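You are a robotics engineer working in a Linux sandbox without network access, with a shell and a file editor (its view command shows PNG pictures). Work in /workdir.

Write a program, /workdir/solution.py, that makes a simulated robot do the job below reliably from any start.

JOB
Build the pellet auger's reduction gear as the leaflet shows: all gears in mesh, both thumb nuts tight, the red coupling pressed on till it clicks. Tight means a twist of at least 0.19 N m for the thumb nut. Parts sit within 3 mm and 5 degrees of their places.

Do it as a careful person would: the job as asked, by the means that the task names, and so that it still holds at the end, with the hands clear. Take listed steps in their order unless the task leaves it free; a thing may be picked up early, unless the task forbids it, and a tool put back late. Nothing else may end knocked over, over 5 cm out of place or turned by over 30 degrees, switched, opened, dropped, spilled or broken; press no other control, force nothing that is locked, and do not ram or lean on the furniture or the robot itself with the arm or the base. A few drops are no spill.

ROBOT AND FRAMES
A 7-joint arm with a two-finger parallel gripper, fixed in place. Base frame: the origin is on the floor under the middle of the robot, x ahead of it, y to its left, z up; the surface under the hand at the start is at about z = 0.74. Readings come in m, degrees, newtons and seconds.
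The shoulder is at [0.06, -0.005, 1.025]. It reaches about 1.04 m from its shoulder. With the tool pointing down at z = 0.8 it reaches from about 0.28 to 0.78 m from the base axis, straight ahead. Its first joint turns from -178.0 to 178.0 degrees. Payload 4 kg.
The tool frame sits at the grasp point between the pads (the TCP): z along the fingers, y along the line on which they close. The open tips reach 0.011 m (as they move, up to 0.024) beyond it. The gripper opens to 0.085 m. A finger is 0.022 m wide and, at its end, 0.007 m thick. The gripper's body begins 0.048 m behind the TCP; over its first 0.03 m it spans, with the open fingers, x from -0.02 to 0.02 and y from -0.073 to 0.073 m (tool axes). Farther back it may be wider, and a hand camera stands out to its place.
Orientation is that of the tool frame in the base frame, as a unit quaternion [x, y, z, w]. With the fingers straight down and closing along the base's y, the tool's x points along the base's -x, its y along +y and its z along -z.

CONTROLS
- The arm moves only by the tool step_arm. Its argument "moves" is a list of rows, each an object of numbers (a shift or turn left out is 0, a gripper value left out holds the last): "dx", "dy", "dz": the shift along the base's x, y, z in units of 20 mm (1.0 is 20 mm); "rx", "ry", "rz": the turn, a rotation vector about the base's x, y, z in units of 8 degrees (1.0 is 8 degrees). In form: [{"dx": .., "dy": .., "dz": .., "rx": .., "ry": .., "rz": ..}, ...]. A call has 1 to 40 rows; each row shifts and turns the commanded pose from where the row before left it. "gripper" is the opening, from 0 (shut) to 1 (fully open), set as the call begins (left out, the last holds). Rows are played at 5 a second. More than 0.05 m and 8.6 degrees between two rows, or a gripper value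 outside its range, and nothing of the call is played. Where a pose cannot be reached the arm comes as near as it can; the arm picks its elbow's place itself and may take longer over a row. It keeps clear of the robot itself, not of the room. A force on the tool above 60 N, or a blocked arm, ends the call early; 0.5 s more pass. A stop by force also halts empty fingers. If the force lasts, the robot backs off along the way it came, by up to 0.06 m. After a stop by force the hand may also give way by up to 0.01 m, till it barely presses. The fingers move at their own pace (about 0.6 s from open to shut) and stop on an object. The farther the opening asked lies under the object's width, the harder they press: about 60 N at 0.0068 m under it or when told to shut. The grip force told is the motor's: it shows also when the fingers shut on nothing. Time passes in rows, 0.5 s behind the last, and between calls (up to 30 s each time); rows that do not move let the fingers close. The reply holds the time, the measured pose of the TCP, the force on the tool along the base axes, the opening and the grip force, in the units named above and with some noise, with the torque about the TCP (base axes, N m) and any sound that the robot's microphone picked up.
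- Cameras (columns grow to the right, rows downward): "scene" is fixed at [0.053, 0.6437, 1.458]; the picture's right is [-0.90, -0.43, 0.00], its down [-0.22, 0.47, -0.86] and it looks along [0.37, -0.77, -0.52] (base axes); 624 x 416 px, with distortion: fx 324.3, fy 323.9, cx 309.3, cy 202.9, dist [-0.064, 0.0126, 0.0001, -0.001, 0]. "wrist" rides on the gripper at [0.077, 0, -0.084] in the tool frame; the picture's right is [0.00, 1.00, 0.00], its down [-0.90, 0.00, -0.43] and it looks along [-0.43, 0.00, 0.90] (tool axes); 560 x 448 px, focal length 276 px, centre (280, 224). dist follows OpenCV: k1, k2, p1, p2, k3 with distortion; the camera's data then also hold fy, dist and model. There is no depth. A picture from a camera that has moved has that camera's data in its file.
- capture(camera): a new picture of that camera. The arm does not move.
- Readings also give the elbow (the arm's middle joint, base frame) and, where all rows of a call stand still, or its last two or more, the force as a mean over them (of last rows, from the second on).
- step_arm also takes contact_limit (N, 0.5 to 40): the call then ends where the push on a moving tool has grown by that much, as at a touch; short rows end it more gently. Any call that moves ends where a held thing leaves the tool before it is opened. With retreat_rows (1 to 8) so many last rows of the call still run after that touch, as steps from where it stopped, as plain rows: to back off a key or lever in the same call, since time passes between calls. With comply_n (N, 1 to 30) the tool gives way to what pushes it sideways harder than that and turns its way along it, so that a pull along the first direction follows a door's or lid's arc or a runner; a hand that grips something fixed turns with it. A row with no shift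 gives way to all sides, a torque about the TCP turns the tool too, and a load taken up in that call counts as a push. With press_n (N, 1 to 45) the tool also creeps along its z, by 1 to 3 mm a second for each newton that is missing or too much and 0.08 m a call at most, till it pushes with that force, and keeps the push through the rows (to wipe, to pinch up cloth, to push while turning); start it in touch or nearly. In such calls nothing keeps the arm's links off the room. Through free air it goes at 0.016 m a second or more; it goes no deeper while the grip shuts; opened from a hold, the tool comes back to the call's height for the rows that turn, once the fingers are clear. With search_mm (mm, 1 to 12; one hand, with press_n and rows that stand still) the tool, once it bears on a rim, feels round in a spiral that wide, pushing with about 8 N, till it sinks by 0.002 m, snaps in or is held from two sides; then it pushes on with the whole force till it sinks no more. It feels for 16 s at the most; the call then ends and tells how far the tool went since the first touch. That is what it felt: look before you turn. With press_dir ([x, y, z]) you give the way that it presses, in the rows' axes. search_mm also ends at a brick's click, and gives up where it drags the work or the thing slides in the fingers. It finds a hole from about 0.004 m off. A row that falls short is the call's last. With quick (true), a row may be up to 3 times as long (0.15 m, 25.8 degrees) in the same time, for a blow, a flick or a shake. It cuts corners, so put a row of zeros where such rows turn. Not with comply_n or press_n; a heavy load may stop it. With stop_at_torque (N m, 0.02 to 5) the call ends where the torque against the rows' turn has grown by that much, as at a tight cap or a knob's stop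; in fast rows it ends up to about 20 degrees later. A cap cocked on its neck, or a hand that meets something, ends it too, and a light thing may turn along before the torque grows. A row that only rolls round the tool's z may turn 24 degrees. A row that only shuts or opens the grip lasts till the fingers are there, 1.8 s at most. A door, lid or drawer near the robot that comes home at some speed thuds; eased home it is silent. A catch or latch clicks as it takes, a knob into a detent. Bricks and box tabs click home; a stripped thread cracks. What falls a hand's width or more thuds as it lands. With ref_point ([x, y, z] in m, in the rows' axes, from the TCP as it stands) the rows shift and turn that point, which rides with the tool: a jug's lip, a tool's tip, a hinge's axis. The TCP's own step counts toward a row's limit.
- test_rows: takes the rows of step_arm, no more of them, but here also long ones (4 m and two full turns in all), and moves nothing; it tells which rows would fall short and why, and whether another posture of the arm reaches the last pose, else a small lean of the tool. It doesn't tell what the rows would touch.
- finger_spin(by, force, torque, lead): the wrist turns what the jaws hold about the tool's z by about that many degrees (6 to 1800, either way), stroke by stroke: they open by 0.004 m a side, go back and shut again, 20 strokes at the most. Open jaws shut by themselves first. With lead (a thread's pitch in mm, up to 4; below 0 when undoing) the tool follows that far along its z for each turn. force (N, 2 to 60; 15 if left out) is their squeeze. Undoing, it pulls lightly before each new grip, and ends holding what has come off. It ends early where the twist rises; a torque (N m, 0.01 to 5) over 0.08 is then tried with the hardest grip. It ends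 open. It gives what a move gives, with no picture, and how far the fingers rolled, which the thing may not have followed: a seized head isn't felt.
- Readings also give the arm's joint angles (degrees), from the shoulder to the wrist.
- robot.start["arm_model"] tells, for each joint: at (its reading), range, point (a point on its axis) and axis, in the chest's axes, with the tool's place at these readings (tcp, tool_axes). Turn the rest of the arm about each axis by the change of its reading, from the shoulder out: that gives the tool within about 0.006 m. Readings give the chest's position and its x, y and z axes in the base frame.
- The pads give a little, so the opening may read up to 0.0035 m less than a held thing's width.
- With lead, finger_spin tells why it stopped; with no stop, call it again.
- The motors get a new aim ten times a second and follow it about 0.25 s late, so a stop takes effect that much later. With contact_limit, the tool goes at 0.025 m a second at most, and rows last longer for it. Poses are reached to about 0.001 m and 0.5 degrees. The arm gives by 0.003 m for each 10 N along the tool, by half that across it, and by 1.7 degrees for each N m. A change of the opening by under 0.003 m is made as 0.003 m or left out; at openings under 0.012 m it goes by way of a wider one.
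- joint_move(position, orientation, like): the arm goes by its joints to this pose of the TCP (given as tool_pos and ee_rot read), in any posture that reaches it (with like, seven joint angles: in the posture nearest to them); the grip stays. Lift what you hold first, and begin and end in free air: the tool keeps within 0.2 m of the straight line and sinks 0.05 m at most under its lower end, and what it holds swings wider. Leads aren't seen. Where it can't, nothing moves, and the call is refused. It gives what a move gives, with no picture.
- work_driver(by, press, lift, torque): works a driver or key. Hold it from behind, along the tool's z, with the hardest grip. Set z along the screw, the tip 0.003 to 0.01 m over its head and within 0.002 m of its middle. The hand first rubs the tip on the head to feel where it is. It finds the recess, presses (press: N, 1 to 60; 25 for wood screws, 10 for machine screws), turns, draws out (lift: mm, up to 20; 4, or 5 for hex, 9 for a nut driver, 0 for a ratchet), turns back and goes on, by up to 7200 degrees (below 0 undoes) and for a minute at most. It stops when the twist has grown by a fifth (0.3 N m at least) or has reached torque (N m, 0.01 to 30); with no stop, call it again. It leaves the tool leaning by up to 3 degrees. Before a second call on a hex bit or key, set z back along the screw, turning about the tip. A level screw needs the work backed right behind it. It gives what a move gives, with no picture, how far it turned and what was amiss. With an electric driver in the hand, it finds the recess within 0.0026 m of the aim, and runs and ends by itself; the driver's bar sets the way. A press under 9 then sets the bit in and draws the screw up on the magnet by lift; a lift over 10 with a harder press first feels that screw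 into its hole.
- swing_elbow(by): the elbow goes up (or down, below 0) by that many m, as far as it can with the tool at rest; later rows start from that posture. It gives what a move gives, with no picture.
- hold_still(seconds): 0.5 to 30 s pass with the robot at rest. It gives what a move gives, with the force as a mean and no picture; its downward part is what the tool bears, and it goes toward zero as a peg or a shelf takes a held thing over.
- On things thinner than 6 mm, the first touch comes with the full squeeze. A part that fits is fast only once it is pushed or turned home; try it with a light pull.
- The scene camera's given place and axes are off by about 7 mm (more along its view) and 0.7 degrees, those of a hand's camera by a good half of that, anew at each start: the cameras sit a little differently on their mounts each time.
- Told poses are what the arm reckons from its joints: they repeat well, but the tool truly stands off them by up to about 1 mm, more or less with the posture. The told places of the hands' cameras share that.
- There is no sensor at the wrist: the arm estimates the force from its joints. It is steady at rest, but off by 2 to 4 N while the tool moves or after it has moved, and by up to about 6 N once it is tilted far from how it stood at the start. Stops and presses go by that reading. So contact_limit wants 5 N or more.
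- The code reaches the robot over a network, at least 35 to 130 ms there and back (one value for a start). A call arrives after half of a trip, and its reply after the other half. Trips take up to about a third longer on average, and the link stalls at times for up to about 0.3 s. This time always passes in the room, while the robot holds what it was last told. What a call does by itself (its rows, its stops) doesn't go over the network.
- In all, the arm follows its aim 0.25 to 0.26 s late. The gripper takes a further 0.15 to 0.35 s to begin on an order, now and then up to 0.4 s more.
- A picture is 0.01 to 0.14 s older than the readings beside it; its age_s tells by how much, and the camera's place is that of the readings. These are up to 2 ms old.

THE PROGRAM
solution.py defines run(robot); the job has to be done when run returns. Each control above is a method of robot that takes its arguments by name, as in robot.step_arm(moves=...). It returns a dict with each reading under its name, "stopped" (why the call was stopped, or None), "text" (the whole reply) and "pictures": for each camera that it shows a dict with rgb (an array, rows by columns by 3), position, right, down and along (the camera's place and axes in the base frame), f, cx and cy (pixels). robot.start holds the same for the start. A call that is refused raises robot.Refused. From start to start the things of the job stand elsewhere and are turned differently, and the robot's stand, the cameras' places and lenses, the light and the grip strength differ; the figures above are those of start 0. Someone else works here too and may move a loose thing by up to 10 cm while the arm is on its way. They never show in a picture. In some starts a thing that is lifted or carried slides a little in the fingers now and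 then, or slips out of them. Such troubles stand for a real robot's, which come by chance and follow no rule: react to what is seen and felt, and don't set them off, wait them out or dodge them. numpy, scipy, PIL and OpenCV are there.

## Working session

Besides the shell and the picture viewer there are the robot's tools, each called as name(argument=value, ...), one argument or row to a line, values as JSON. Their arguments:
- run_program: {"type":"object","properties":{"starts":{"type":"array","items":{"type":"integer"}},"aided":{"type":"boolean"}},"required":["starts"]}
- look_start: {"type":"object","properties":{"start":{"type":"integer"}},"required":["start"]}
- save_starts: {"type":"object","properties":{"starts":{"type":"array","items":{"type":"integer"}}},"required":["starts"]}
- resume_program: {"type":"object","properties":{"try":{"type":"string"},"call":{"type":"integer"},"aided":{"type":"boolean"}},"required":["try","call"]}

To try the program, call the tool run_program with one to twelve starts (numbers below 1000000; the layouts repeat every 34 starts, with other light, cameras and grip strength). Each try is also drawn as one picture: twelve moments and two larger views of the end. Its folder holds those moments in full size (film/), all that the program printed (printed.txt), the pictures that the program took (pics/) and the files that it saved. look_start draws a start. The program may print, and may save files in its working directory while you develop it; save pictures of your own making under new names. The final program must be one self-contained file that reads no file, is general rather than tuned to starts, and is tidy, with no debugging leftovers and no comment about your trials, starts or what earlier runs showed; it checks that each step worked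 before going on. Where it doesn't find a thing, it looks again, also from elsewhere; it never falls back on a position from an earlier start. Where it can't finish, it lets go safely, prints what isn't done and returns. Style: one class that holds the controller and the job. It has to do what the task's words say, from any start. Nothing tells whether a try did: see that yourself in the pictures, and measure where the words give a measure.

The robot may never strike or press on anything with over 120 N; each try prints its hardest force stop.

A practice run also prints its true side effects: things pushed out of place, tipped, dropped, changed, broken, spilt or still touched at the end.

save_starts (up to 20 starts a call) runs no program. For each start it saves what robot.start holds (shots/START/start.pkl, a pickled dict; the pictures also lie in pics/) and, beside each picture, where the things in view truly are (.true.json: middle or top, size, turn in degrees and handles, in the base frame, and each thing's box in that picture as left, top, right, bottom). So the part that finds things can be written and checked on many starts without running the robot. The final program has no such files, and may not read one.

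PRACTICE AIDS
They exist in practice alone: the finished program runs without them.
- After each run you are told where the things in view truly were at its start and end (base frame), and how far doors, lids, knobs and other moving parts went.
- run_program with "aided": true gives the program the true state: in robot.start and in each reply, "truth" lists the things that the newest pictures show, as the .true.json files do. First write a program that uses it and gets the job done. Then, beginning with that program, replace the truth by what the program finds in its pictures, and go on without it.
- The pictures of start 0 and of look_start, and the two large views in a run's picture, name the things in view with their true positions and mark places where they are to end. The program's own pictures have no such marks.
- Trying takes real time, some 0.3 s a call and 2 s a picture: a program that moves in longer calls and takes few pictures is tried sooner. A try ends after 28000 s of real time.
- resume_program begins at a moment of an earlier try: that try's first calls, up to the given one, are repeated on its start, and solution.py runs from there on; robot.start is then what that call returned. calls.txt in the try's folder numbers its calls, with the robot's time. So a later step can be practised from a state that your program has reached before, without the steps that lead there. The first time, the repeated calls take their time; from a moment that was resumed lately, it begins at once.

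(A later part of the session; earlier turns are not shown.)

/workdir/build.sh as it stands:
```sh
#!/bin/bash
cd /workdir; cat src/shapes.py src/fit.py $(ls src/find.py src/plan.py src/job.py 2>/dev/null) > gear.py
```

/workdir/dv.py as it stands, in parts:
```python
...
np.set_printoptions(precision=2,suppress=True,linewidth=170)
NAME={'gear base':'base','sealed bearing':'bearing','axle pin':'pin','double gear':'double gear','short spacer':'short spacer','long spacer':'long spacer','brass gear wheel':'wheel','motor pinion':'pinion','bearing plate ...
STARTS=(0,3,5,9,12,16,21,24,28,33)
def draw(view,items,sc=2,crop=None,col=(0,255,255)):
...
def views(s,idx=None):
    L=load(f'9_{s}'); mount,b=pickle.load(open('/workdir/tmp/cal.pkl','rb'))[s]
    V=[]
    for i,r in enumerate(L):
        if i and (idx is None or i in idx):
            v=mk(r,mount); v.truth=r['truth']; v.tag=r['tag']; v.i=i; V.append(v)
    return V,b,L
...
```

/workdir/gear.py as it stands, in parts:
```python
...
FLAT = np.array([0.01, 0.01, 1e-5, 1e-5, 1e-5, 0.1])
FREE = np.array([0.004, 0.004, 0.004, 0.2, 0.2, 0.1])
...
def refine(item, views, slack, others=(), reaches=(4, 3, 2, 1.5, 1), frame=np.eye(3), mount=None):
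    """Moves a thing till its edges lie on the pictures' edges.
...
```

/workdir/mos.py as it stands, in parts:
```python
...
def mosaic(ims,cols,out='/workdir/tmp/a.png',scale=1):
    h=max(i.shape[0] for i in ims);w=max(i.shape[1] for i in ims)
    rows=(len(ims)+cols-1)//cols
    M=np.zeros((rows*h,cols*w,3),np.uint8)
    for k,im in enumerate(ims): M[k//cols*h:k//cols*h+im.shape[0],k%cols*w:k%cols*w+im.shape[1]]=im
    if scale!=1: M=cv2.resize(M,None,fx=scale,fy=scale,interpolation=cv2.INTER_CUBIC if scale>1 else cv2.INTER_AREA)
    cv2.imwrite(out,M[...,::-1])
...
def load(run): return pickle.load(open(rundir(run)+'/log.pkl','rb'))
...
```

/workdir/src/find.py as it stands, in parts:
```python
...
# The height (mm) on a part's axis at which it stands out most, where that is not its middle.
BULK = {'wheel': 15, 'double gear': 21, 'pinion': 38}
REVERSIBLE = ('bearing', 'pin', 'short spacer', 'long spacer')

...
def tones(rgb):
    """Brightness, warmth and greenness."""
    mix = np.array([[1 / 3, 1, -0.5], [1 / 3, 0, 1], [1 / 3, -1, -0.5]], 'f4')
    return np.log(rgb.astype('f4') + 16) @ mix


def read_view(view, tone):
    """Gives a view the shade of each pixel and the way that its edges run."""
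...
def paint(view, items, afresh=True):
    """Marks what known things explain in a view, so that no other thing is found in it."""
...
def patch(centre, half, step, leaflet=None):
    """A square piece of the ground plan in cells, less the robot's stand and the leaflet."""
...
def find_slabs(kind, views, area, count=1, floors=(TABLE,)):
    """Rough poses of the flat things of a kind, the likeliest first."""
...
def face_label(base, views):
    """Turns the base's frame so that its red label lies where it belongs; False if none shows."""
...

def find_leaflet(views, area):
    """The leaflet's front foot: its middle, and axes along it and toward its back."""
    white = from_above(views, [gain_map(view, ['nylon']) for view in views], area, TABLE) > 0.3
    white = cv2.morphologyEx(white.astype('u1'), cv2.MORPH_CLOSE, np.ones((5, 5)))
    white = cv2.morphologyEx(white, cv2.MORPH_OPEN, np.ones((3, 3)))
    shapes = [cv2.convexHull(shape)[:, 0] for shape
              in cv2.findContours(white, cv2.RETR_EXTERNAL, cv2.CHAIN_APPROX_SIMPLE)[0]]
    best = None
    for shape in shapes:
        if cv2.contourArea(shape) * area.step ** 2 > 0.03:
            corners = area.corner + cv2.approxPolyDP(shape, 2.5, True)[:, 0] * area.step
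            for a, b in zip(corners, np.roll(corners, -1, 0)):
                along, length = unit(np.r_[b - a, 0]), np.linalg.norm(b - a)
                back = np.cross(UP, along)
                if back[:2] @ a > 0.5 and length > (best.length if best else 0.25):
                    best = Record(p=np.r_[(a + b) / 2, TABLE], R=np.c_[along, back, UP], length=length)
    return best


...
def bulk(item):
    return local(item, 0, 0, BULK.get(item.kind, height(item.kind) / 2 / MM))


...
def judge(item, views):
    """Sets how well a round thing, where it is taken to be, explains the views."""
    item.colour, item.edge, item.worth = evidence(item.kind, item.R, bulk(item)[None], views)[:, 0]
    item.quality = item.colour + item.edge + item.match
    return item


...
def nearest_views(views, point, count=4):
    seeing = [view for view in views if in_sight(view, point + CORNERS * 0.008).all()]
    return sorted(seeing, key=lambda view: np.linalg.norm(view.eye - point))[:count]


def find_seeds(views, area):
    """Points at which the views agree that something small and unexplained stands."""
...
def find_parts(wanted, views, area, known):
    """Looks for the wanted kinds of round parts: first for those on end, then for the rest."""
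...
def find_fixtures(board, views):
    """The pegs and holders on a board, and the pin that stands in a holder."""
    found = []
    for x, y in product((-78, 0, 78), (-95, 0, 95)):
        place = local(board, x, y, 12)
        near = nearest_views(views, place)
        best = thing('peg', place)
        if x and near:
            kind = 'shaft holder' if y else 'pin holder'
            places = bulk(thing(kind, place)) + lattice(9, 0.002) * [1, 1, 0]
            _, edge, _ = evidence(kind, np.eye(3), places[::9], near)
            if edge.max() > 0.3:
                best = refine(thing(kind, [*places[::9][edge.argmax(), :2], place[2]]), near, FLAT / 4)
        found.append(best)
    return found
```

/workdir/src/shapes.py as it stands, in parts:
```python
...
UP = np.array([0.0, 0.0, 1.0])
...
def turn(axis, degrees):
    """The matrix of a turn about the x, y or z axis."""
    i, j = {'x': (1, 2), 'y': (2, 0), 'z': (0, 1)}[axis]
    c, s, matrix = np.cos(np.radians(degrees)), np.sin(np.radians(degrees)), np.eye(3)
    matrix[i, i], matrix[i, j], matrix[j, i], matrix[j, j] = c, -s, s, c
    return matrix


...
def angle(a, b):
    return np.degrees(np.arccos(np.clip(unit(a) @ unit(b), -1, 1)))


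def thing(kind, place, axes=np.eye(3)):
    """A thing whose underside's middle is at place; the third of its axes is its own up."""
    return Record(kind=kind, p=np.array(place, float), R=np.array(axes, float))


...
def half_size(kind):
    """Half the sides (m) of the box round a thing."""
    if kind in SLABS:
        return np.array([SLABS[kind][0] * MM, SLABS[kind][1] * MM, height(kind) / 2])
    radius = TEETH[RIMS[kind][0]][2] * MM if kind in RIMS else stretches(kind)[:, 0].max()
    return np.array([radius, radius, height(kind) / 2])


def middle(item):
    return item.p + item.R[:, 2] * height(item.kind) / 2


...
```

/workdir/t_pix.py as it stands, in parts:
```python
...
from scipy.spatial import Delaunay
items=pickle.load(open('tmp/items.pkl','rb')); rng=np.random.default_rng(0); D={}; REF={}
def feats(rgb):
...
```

```bash
cd /workdir; cat > t_find.py <<'E'
from dv import *
import sys,copy
items=pickle.load(open('tmp/items.pkl','rb'))
WANT=['bearing']*4+['short spacer','long spacer','double gear','nut']*2+['wheel','pinion','coupling']
ims=[]
for s in map(int,sys.argv[1].split(',')):
    V,b,L=views(s,range(1,13)); T=items[s]; t0=time.time()
    tone=np.median([np.median(tones(v.rgb[:250:4,::4]).reshape(-1,3),0) for v in V],0)
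    for v in V: read_view(v,tone)
    known=[]
    def err(it,pool=T): 
        o=min((t for t in pool if t.kind==it.kind),key=lambda t:np.linalg.norm(middle(t)-middle(it)),default=None)
        if o is None: return (-1,-1)
        a=angle(it.R[:,2],o.R[:,2]); a=min(a,180-a) if it.kind in REVERSIBLE else a
        return (round(np.linalg.norm(middle(it)-middle(o))*1e3),round(a))
    lf=find_leaflet(V,patch([.4,.15],.85,.005)); print('START',s)
    area=patch([.4,.15],.85,.005,lf)
    for kind,n in(('base',1),('board',2),('plate',1)):
        for it in find_slabs(kind,V,area,n):
            if kind=='base': face_label(it,V)
            if kind=='plate': it=fit_plate(it,nearest_views(V,it.p,5)); print('   plate',err(it),'%.2f'%it.match)
            else: refine(it,nearest_views(V,it.p,8),FLAT,reaches=(8,6,4,3,2,1.5,1))
            known.append(it)
            for v in V: paint(v,[it],False)
    fx=[f for bd in known if bd.kind=='board' for f in find_fixtures(bd,V)]
    fx+=[thing('pin',f.p) for f in fx if f.kind=='pin holder']
    for v in V: paint(v,fx,False)
    ar=patch([.4,.15],.85,.003,lf)
    F=find_parts(WANT,V,ar,known+fx)
    def show(tag,i):
        print('  ',tag,'%-12s tilt %3.0f c %.2f e %.2f m %.2f q %.2f w %4.0f'%(i.kind,angle(i.R[:,2],UP),i.colour,i.edge,i.match,i.quality,i.worth),err(i),i.p,len(nearest_views(V,bulk(i))))
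        for v in nearest_views(V,bulk(i),2): im=draw(v,[i],3,(bulk(i),45)); cv2.putText(im,f'{s} {tag} {i.kind}',(2,14),0,.5,(0,255,0),1); ims.append(im)
    for i in F:
        e=err(i)
        if e[0]>5 or e[1]>12: show('found',i)
    w=list(WANT); [w.remove(i.kind) for i in F]; print('   MISSING',w,'%.1fs'%(time.time()-t0))
    for t in T:
        if t.kind in WANT and not(0<=err(t,F)[0]<=5 and err(t,F)[1]<=12):
            for v in V: paint(v,known+fx+[f for f in F if np.linalg.norm(f.p-t.p)>.03])
            vs=nearest_views(V,bulk(t)); S=find_seeds(V,ar); d=[np.linalg.norm(x-bulk(t)) for x in S]
            if vs: show('true',judge(refine(copy.copy(t),vs,FREE,reaches=(1.5,1)),vs)); print('        seed',np.argmin(d),(S[np.argmin(d)]-bulk(t))*1e3)
            else: print('   unseen',t.kind,t.p)
if ims: mosaic(ims,6,out=sys.argv[2])
E
python3 - <<'E'
s=open('/workdir/src/find.py').read()
s=s.replace('''def find_leaflet(''','''def fit_plate(rough, views, others=()):
    """The plate's pose near a rough one; it may rest on something with one side or one end."""
    tries = []
    for roll, pitch in ((0, 0), (15, 0), (-15, 0), (0, 4), (0, -4)):
        axes = rough.R @ turn('x', roll) @ turn('y', pitch)
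        lift = half_size('plate')[:2] @ abs(axes[2, :2])
        tries.append(refine(thing('plate', rough.p + UP * lift, axes), views, FREE * [2, 2, 1, 0.5, 0.2, 1],
                            others, reaches=(8, 6, 4, 3, 2, 1.5, 1), frame=axes))
    return max(tries, key=lambda item: item.match)


def find_leaflet(''')
open('/workdir/src/find.py','w').write(s)
E
cat > tf.sh <<'E'
cd /workdir; ./build.sh; export OMP_NUM_THREADS=1 OPENBLAS_NUM_THREADS=1; rm -f tmp/a1.png tmp/a2.png
python3 t_find.py 0,3,5,9,12 tmp/a1.png > tmp/o1 & python3 t_find.py 16,21,24,28,33 tmp/a2.png > tmp/o2; wait; cat tmp/o1 tmp/o2
python3 -c "
import cv2,numpy as np
I=[i for i in (cv2.imread('tmp/a1.png'),cv2.imread('tmp/a2.png')) if i is not None]; cv2.imwrite('tmp/a.png',np.vstack(I))"
E
bash tf.sh
```

```text
START 0
   plate (1, 3) 0.55
   MISSING ['double gear', 'double gear'] 8.9s
   true double gear  tilt   3 c 0.87 e 0.34 m 0.63 q 1.85 w 2067 (3, 3) [0.25 0.24 0.74] 2
        seed 8 [21.31  0.71 12.85]
   true double gear  tilt  41 c 0.90 e 0.28 m 0.44 q 1.62 w 1405 (1, 1) [ 0.28 -0.2   0.75] 2
        seed 9 [19.43  4.17 16.52]
START 3
   plate (1, 5) 0.50
   found pinion       tilt 179 c 0.75 e 0.49 m 0.37 q 1.62 w  593 (4, 179) [0.51 0.47 0.82] 3
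   MISSING [] 7.1s
   true pinion       tilt   1 c 0.04 e 0.01 m 0.48 q 0.53 w  -11 (1, 1) [0.51 0.47 0.74] 3
        seed 30 [ 0.27 -2.37  1.84]
START 5
   plate (1, 0) 0.60
   MISSING ['double gear'] 10.1s
   true double gear  tilt   0 c 0.25 e 0.23 m 0.64 q 1.12 w  593 (1, 0) [0.26 0.34 0.75] 4
        seed 10 [-22.8   -4.15 -18.85]
START 9
   plate (1, 1) 0.71
   found double gear  tilt 180 c 0.85 e 0.15 m 0.73 q 1.73 w 1941 (13, 180) [0.46 0.5  0.78] 4
   MISSING ['wheel'] 7.3s
   true double gear  tilt   0 c -0.07 e 0.01 m 0.68 q 0.63 w -202 (0, 0) [0.46 0.5  0.74] 4
        seed 25 [ 0.26 -1.64 -1.97]
   true wheel        tilt  47 c 0.58 e 0.46 m 0.76 q 1.79 w 1484 (1, 1) [0.37 0.53 0.76] 4
        seed 6 [ 7.82 10.77 14.89]
START 12
   plate (0, 1) 0.83
   MISSING ['wheel'] 8.1s
   true wheel        tilt  47 c 0.62 e 0.48 m 0.78 q 1.89 w 1563 (0, 0) [0.54 0.21 0.76] 4
        seed 17 [ 11.94   2.83 -19.68]
START 16
   plate (1, 2) 0.54
   MISSING [] 7.5s
START 21
   plate (1, 2) 0.64
   MISSING ['double gear'] 8.6s
   true double gear  tilt   0 c 0.27 e 0.22 m 0.58 q 1.07 w  635 (0, 0) [0.39 0.27 0.75] 4
        seed 11 [-11.72 -18.82  -4.45]
START 24
   plate (3, 6) 0.46
   found double gear  tilt 178 c 0.70 e 0.14 m 0.56 q 1.40 w 1576 (14, 178) [ 0.27 -0.24  0.78] 2
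   found bearing      tilt  62 c 0.47 e 0.49 m 0.43 q 1.39 w  405 (122, 62) [ 0.72 -0.2   0.77] 3
   MISSING [] 6.6s
   true bearing      tilt   3 c -0.06 e 0.01 m 0.12 q 0.07 w -146 (1, 3) [ 0.26 -0.1   0.74] 3
        seed 47 [-19.32 -73.27   8.26]
   true double gear  tilt   3 c -0.06 e 0.00 m 0.54 q 0.48 w -192 (1, 3) [ 0.27 -0.24  0.74] 2
        seed 47 [-27.47  64.76  -8.69]
START 28
   plate (1, 4) 0.64
   found double gear  tilt 162 c 0.49 e 0.20 m 0.35 q 1.03 w 1085 (4, 162) [0.64 0.24 0.78] 4
   MISSING ['bearing'] 11.0s
   true bearing      tilt  51 c 0.49 e 0.28 m 0.60 q 1.37 w  356 (1, 2) [0.29 0.39 0.75] 4
        seed 8 [ 3.29  0.86 -6.07]
   true double gear  tilt   0 c 0.85 e 0.28 m 0.68 q 1.80 w 1944 (1, 0) [0.64 0.24 0.75] 4
        seed 8 [ -0.95 -18.11 -20.57]
START 33
   plate (0, 2) 0.65
   found double gear  tilt 180 c 0.80 e 0.19 m 0.61 q 1.60 w 1878 (12, 180) [0.37 0.49 0.78] 4
   found bearing      tilt  39 c 0.53 e 0.64 m 0.55 q 1.72 w  568 (669, 39) [ 0.34 -0.36  0.75] 2
   MISSING [] 8.4s
   true double gear  tilt   1 c -0.06 e 0.01 m 0.57 q 0.52 w -175 (1, 1) [0.37 0.49 0.74] 4
        seed 32 [ 0.77  0.98 -1.35]
   true bearing      tilt  54 c 0.65 e 0.30 m 0.59 q 1.54 w  395 (1, 1) [0.65 0.38 0.75] 4
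        seed 9 [ 0.16  1.21 -6.63]
```

View /workdir/tmp/a.png

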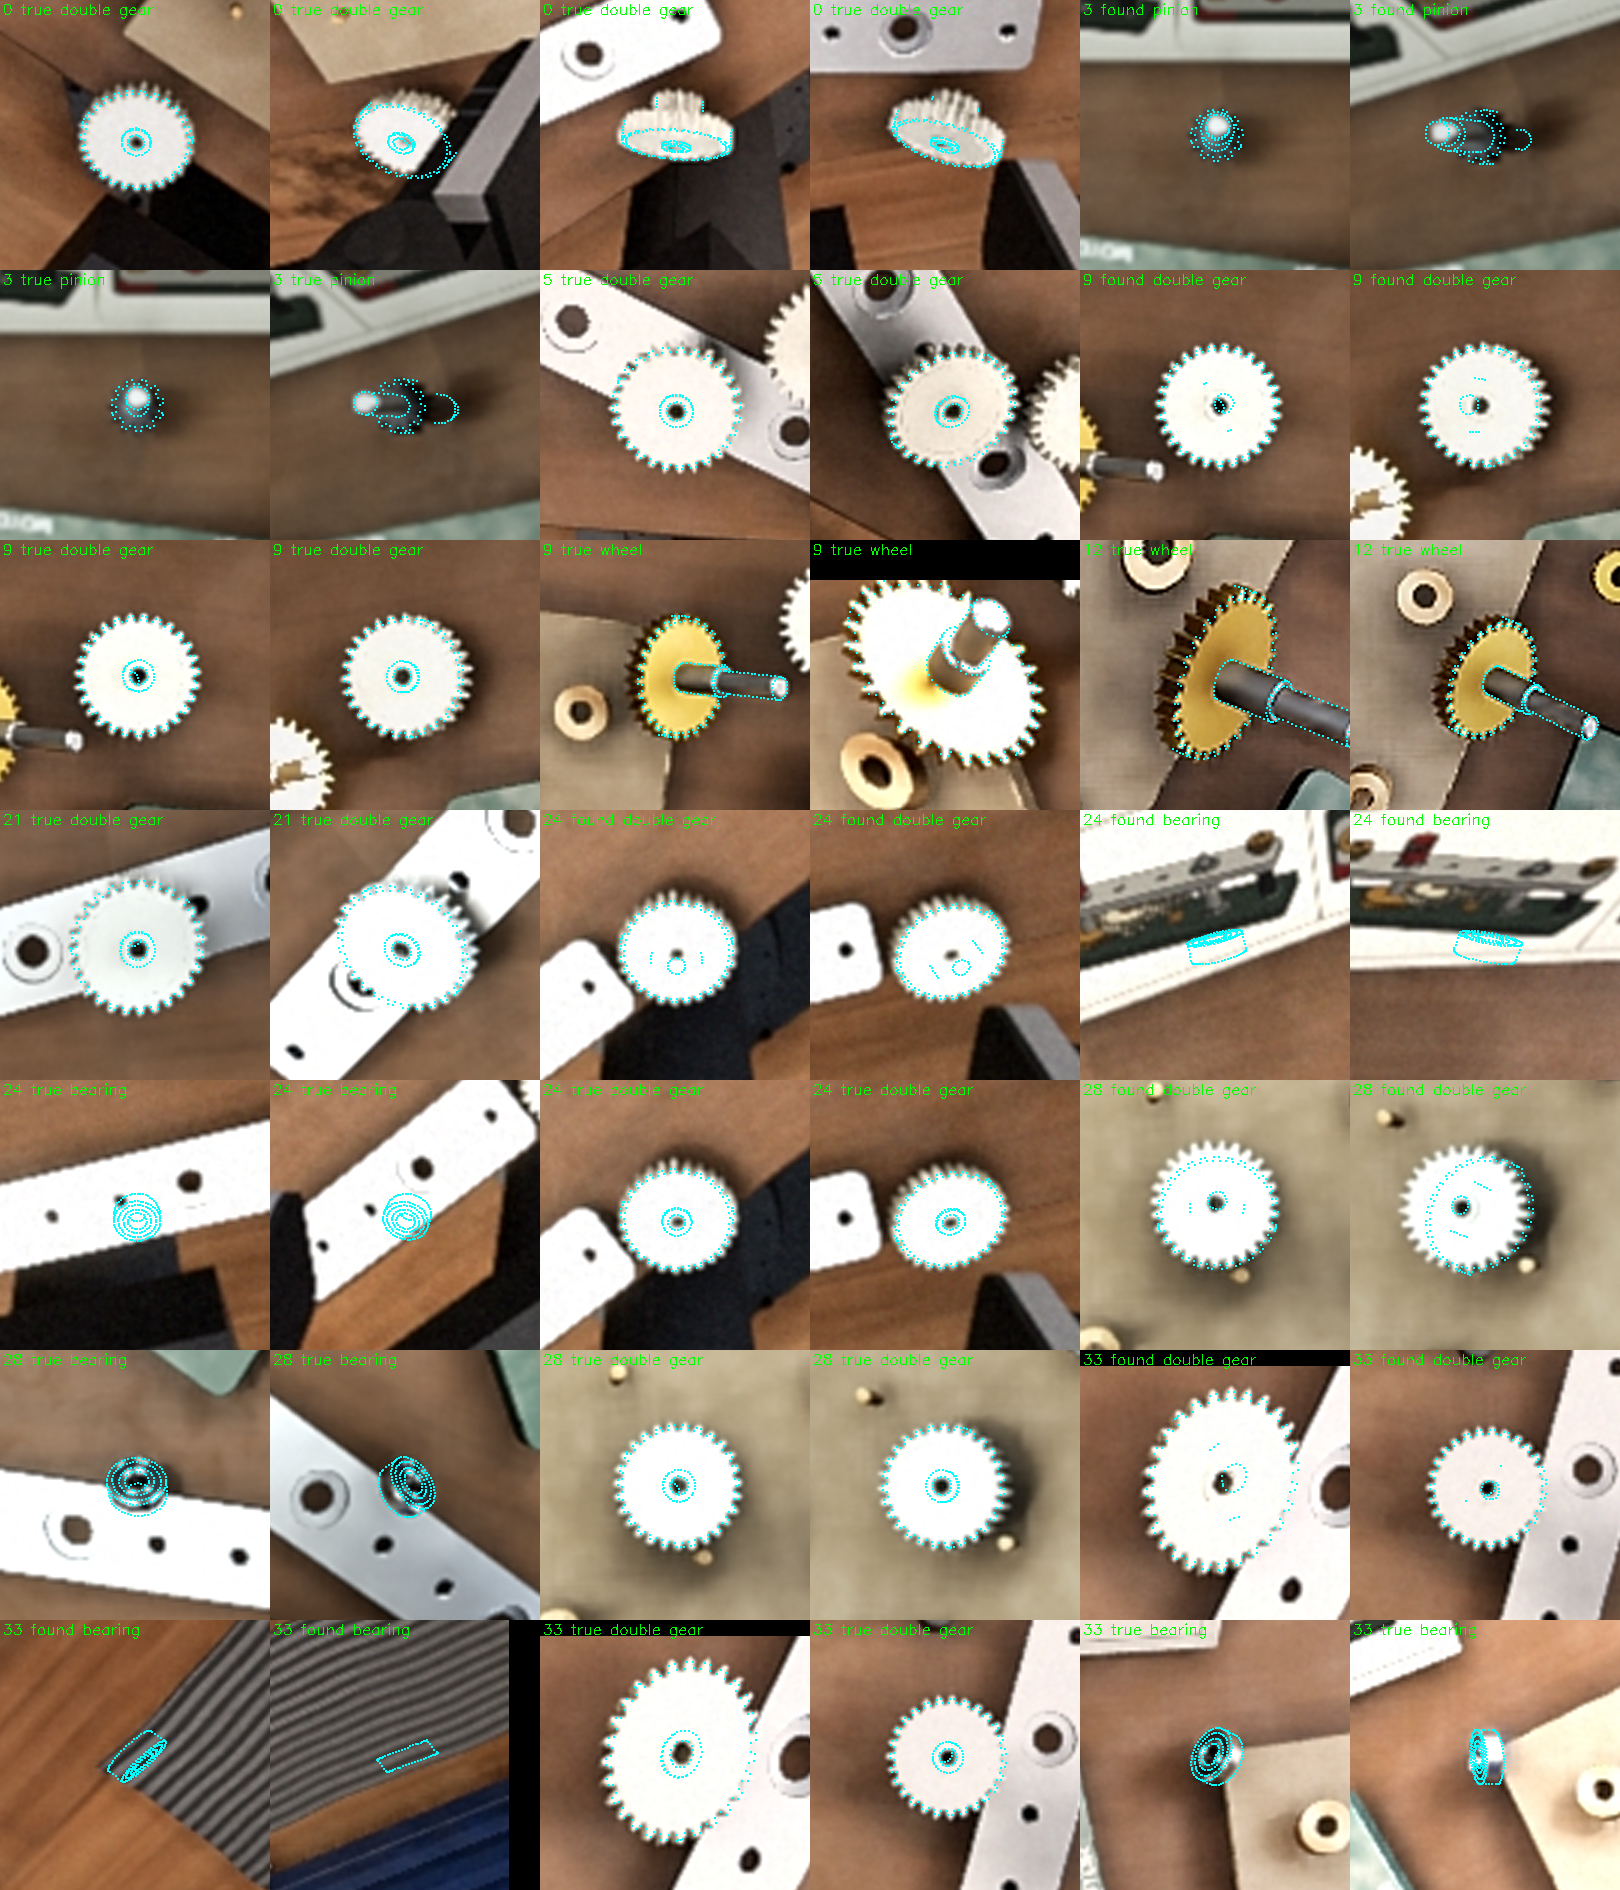

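```bash
cd /workdir; ls; cat build.sh; wc -l src/*.py; cat src/shapes.py
```

```text
__pycache__
ba.py
build.sh
collect.py
crops.py
dev.py
dv.py
exp.py
gear.py
geo.py
kin.py
meas.py
mos.py
pics
rect.py
runs
shots
show.sh
solution.py
src
start0
t_board.py
t_cal.py
t_dims.py
t_find.py
t_fitparts.py
t_flank.py
t_gmm.py
t_gmm2.py
t_label.py
t_parts.py
t_pix.py
t_side.py
t_teeth.py
t_teeth2.py
tf.sh
tmp
#!/bin/bash
cd /workdir; cat src/shapes.py src/fit.py $(ls src/find.py src/plan.py src/job.py 2>/dev/null) > gear.py
  377 src/find.py
  154 src/fit.py
  235 src/shapes.py
  766 total
"""Builds the pellet auger's reduction gear with a wrist camera and a two-finger gripper."""
from functools import lru_cache
from itertools import product
from types import SimpleNamespace as Record

import cv2
import numpy as np
from scipy import ndimage
from scipy.spatial.transform import Rotation

MM = 0.001
UP = np.array([0.0, 0.0, 1.0])
TABLE = 0.740
CORNERS = np.array(list(product((-1, 1), repeat=3)))

# ------------------------------------------------------------------------------------------------
# Shapes. Sizes are in mm; z runs up from the underside of a thing as it sits when fitted.
# ------------------------------------------------------------------------------------------------

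# Round things: a first point (r, z), then (r, z, material of the stretch that ends there).
PROFILES = {
    'bearing': [(5.2, 0), (7.6, 0, 'steel'), (10.5, 0, 'black'), (12.8, 0, 'steel'),
                (12.8, 8, 'steel'), (10.5, 8, 'steel'), (7.6, 8, 'black'), (5.2, 8, 'steel'),
                (5.2, 0, 'bore')],
    'pin': [(0, 0), (4, 0, 'steel'), (4, 57, 'steel'), (0, 57, 'steel')],
    'short spacer': [(4.3, 0), (7.4, 0, 'brass'), (7.4, 13, 'brass'), (4.3, 13, 'brass'),
                     (4.3, 0, 'bore')],
    'long spacer': [(4.5, 0), (8.8, 0, 'black'), (8.8, 41, 'black'), (4.5, 41, 'black'),
                    (4.5, 0, 'bore')],
    'wheel': [(0, 0), (4.85, 0, 'steel'), (4.85, 9, 'steel'), (27, 9, 'brass'),
              (27, 19.5, 'brass'), (6.75, 19.5, 'brass'), (6.75, 44, 'steel'),
              (4.85, 44, 'steel'), (4.85, 76.5, 'steel'), (0, 76.5, 'steel')],
    'double gear': [(4.2, 0), (11.2, 0, 'nylon'), (11.2, 14.5, 'nylon'), (27, 14.5, 'nylon'),
                    (27, 25.5, 'nylon'), (7.2, 25.5, 'nylon'), (7.2, 27, 'nylon'),
                    (4.2, 27, 'nylon'), (4.2, 0, 'bore')],
    'pinion': [(0, 0), (4.85, 0, 'steel'), (4.85, 7.5, 'steel'), (7, 7.5, 'steel'),
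               (7, 31, 'steel'), (11.2, 31, 'black'), (11.2, 45, 'black'), (4.85, 45, 'black'),
               (4.85, 70, 'steel'), (0, 70, 'steel')],
    'nut': [(4.3, 0), (7.4, 0, 'brass'), (7.4, 7, 'brass'), (12.4, 7, 'brass'),
            (12.4, 17, 'brass'), (4.3, 17, 'brass'), (4.3, 0, 'bore')],
    'coupling': [(0, 16), (5.2, 16, 'bore'), (5.2, 0, 'bore'), (12.4, 0, 'red'), (12.4, 15, 'red'),
                 (12.4, 20, 'black'), (12.4, 24, 'red'), (0, 24, 'red')],
    'stud': [(0, 0), (4, 0, 'steel'), (4, 63, 'steel'), (0, 63, 'steel')],
    'pin holder': [(4.3, 0), (11, 0, 'wood'), (11, 14, 'wood'), (4.3, 14, 'wood'),
                   (4.3, 0, 'bore')],
    'shaft holder': [(5, 0), (12, 0, 'wood'), (12, 11, 'wood'), (5, 11, 'wood'), (5, 0, 'bore')],
    'peg': [(0, 0), (3.2, 0, 'wood'), (3.2, 10, 'wood'), (0, 10, 'wood')],
}
# Toothed rims, by the radius that stands for them in a profile: teeth, root and tip radius.
TEETH = {27: (27, 24.5, 29), 11.2: (11, 8.5, 13)}
# The rim of each gear whose teeth are fitted: its radius, and the heights of its two faces.
RIMS = {'wheel': (27, 9, 19.5), 'double gear': (27, 14.5, 25.5), 'pinion': (11.2, 31, 45)}
# Flat things: half length, half width, height, corner radius, material, holes as (x, r, z).
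SLABS = {
    'base': (132, 40, 16, 9, 'green', [(x, r, z) for s in (-1, 1) for x, r, z in (
        (s * 57.5, 13.4, 16), (s * 19.2, 4.3, 16))]),
    'plate': (125, 23, 10, 7, 'steel', [(x, r, z) for s in (-1, 1) for x, r, z in (
        (s * 57.5, 13.3, 10), (s * 57.5, 7.3, 5), (s * 19.2, 4.3, 10), (s * 111, 4.75, 10))]),
    'label': (18, 9, 0.2, 1, 'red', []),
    'board': (115, 140, 12, 0, 'board', []),
}


def unit(v):
    return v / (np.linalg.norm(v, axis=-1, keepdims=True) + 1e-12)


def turn(axis, degrees):
    """The matrix of a turn about the x, y or z axis."""
    i, j = {'x': (1, 2), 'y': (2, 0), 'z': (0, 1)}[axis]
    c, s, matrix = np.cos(np.radians(degrees)), np.sin(np.radians(degrees)), np.eye(3)
    matrix[i, i], matrix[i, j], matrix[j, i], matrix[j, j] = c, -s, s, c
    return matrix


def heading(v):
    return np.degrees(np.arctan2(v[1], v[0]))


def angle(a, b):
    return np.degrees(np.arccos(np.clip(unit(a) @ unit(b), -1, 1)))


def thing(kind, place, axes=np.eye(3)):
    """A thing whose underside's middle is at place; the third of its axes is its own up."""
    return Record(kind=kind, p=np.array(place, float), R=np.array(axes, float))


def local(item, x, y, z):
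    """The point of a thing at x, y, z mm in its own frame."""
    return item.p + item.R @ np.array([x, y, z]) * MM


@lru_cache(None)
def stretches(kind):
    """Rows r0, z0, r1, z1 (m) of a round thing's profile."""
    corners = np.array([point[:2] for point in PROFILES[kind]], float) * MM
    return np.hstack([corners[:-1], corners[1:]])


@lru_cache(None)
def height(kind):
    return SLABS[kind][2] * MM if kind in SLABS else stretches(kind)[:, 1::2].max()


@lru_cache(None)
def half_size(kind):
    """Half the sides (m) of the box round a thing."""
    if kind in SLABS:
        return np.array([SLABS[kind][0] * MM, SLABS[kind][1] * MM, height(kind) / 2])
    radius = TEETH[RIMS[kind][0]][2] * MM if kind in RIMS else stretches(kind)[:, 0].max()
    return np.array([radius, radius, height(kind) / 2])


def middle(item):
    return item.p + item.R[:, 2] * height(item.kind) / 2


def enter_box(half, origins, rays):
    """The length at which rays enter a box round the origin, and the axis that they cross."""
    rays = np.where(abs(rays) < 1e-9, 1e-9, rays)
    a, b = (-half - origins) / rays, (half - origins) / rays
    near, far = np.minimum(a, b), np.maximum(a, b).min(1)
    length = near.max(1)
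    return np.where((length < far) & (length > 0), length, np.inf), near.argmax(1)


def cast(kind, eye, rays):
    """Where rays, in a thing's own frame, first meet it: their length, the stretch, its normal."""
    if kind in SLABS:
        length, axis = enter_box(half_size(kind), eye - UP * height(kind) / 2, rays)
        return length, 0 * axis, -np.eye(3)[axis] * np.sign(rays)
    r0, z0, r1, z1 = stretches(kind).T[:, :, None]
    (ox, oy, oz), (dx, dy, dz) = eye, rays.T
    a, b, c = dx * dx + dy * dy + 1e-12, ox * dx + oy * dy, ox * ox + oy * oy
    with np.errstate(invalid='ignore', divide='ignore'):
        flat = (z0 - oz) / dz
        rr = c + flat * (2 * b + a * flat)
        on_face = (z0 == z1) & (rr >= np.minimum(r0, r1) ** 2) & (rr <= np.maximum(r0, r1) ** 2)
        wall = (-b - np.sign(z1 - z0) * np.sqrt(b * b - a * (c - r0 * r0))) / a
        z = oz + wall * dz
        on_wall = (z0 != z1) & (z >= np.minimum(z0, z1)) & (z <= np.maximum(z0, z1))
    lengths = np.where(on_face, flat, np.where(on_wall, wall, np.inf))
    lengths[lengths <= 0] = np.inf
    length, stretch = lengths.min(0), lengths.argmin(0)
    outward = unit((eye + rays * np.minimum(length, 9)[:, None]) * [1, 1, 0])
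    return length, stretch, outward * np.sign(z1 - z0)[stretch] + UP * np.sign(r0 - r1)[stretch]


def circle(r, z, step, x=0.0):
    around = np.linspace(0, 2 * np.pi, max(8, int(2 * np.pi * r / step)), endpoint=False)
    c, s, zero = np.cos(around), np.sin(around), 0 * around
    return np.c_[x + r * c, r * s, z + zero, -s, c, zero]


def line(a, b, step):
    a, b = np.array(a, float), np.array(b, float)
    count = max(1, int(round(np.linalg.norm(b - a) / step)))
    share = (np.arange(count)[:, None] + 0.5) / count
    return np.c_[a + share * (b - a), np.tile(unit(b - a), (count, 1))]


@lru_cache(None)
def creases(kind, step):
    """Points and directions (rows of six, m) along the edges that are fixed on a thing."""
    if kind in SLABS:
        x, y, z, corner, _, holes = SLABS[kind]
        rows = [line((corner - x, side, z), (x - corner, side, z), 2 * step) for side in (-y, y)]
        rows += [line((end, corner - y, z), (end, y - corner, z), 2 * step) for end in (-x, x)]
        rows += [circle(r, level, step, place) for place, r, level in holes]
    else:
        corners = sorted({point[:2] for point in PROFILES[kind] if point[0] > 0})
        rows = [circle(r, z, step) for r, z in corners if r not in TEETH]
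    return np.vstack(rows) * [MM, MM, MM, 1, 1, 1]


@lru_cache(None)
def flanks(kind, z):
    """Rows like creases along the flanks of a gear's teeth, on its face at height z."""
    count, root, tip = TEETH[RIMS[kind][0]]
    tooth = np.vstack([line((root + 0.4, side * 2.0, z), (tip - 0.4, side * 0.7, z), 1.8)
                       for side in (-1, 1)]).reshape(-1, 3)
    rows = np.vstack([tooth @ turn('z', 360 * k / count).T for k in range(count)])
    return rows.reshape(-1, 6) * [MM, MM, MM, 1, 1, 1]


def outline(kind, eye, step, teeth=True):
    """The edges of a thing that an eye (in the thing's frame) sees, as rows like creases."""
    rows = [creases(kind, step)]
    if kind in SLABS:
        return rows[0]
    away, distance = np.hypot(*eye[:2]), np.linalg.norm(eye)
    for r, z0, r1, z1 in stretches(kind):
        if z1 > z0 and away > 2 * r:
            r += MM * (round(r / MM, 2) in TEETH)
            for around in np.arctan2(eye[1], eye[0]) + np.arccos(r / away) * np.array([-1, 1]):
                x, y = r * np.cos(around), r * np.sin(around)
                rows.append(line((x, y, z0), (x, y, z1), step * MM * distance / away))
    if teeth and kind in RIMS:
        rows.append(flanks(kind, RIMS[kind][1 + int(eye[2] > RIMS[kind][1] * MM)]))
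    rows = np.vstack(rows)
    return rows[cast(kind, eye, rows[:, :3] - eye)[0] > 1 - 0.6 * MM / distance]


def pieces_of(item):
    """A thing, and for the base its label and two studs as well."""
    fixed = (('label', -110, -27.5), ('stud', -111, 0), ('stud', 111, 0)) * (item.kind == 'base')
    return [item] + [thing(kind, local(item, x, y, 16), item.R) for kind, x, y in fixed]


def hidden(points, eye, items):
    """Which points have one of the things between them and the eye."""
    out = np.zeros(len(points), bool)
    for item in items:
        length = cast(item.kind, (eye - item.p) @ item.R, (points - eye) @ item.R)[0]
        out |= length < 1 - MM / np.linalg.norm(points - eye, axis=1)
    return out


def finger_reach(opening):
    """How far the finger tips stand beyond the tool's centre point."""
    return np.sqrt(0.0575 ** 2 - (opening / 2 - 0.0057) ** 2) - 0.033


def hand_boxes(opening):
    """The hand as boxes in the tool frame: rows of the lowest, then the highest corner."""
    y, z = opening / 2 / MM, finger_reach(opening) / MM
    finger = [(11, y, y + 7, z - 40, z), (8.5, y + 7, y + 13, z - 50, z - 9),
              (13.5, y + 5, y + 32, z - 60, z - 45), (19.5, y / 2, y + 12, -66, z - 47),
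              (14, 20, 58 + y * 0.36, -80, z - 55)]
    rows = [(-x, min(s * y0, s * y1), z0, x, max(s * y0, s * y1), z1)
            for x, y0, y1, z0, z1 in finger for s in (-1, 1)]
    rows += [(-38, -45, -150, 38, 45, -62), (30, -46, -125, 98, 46, -74),
             (-47, -47, -330, 47, 47, -150)]
    return np.array(rows) * MM
```

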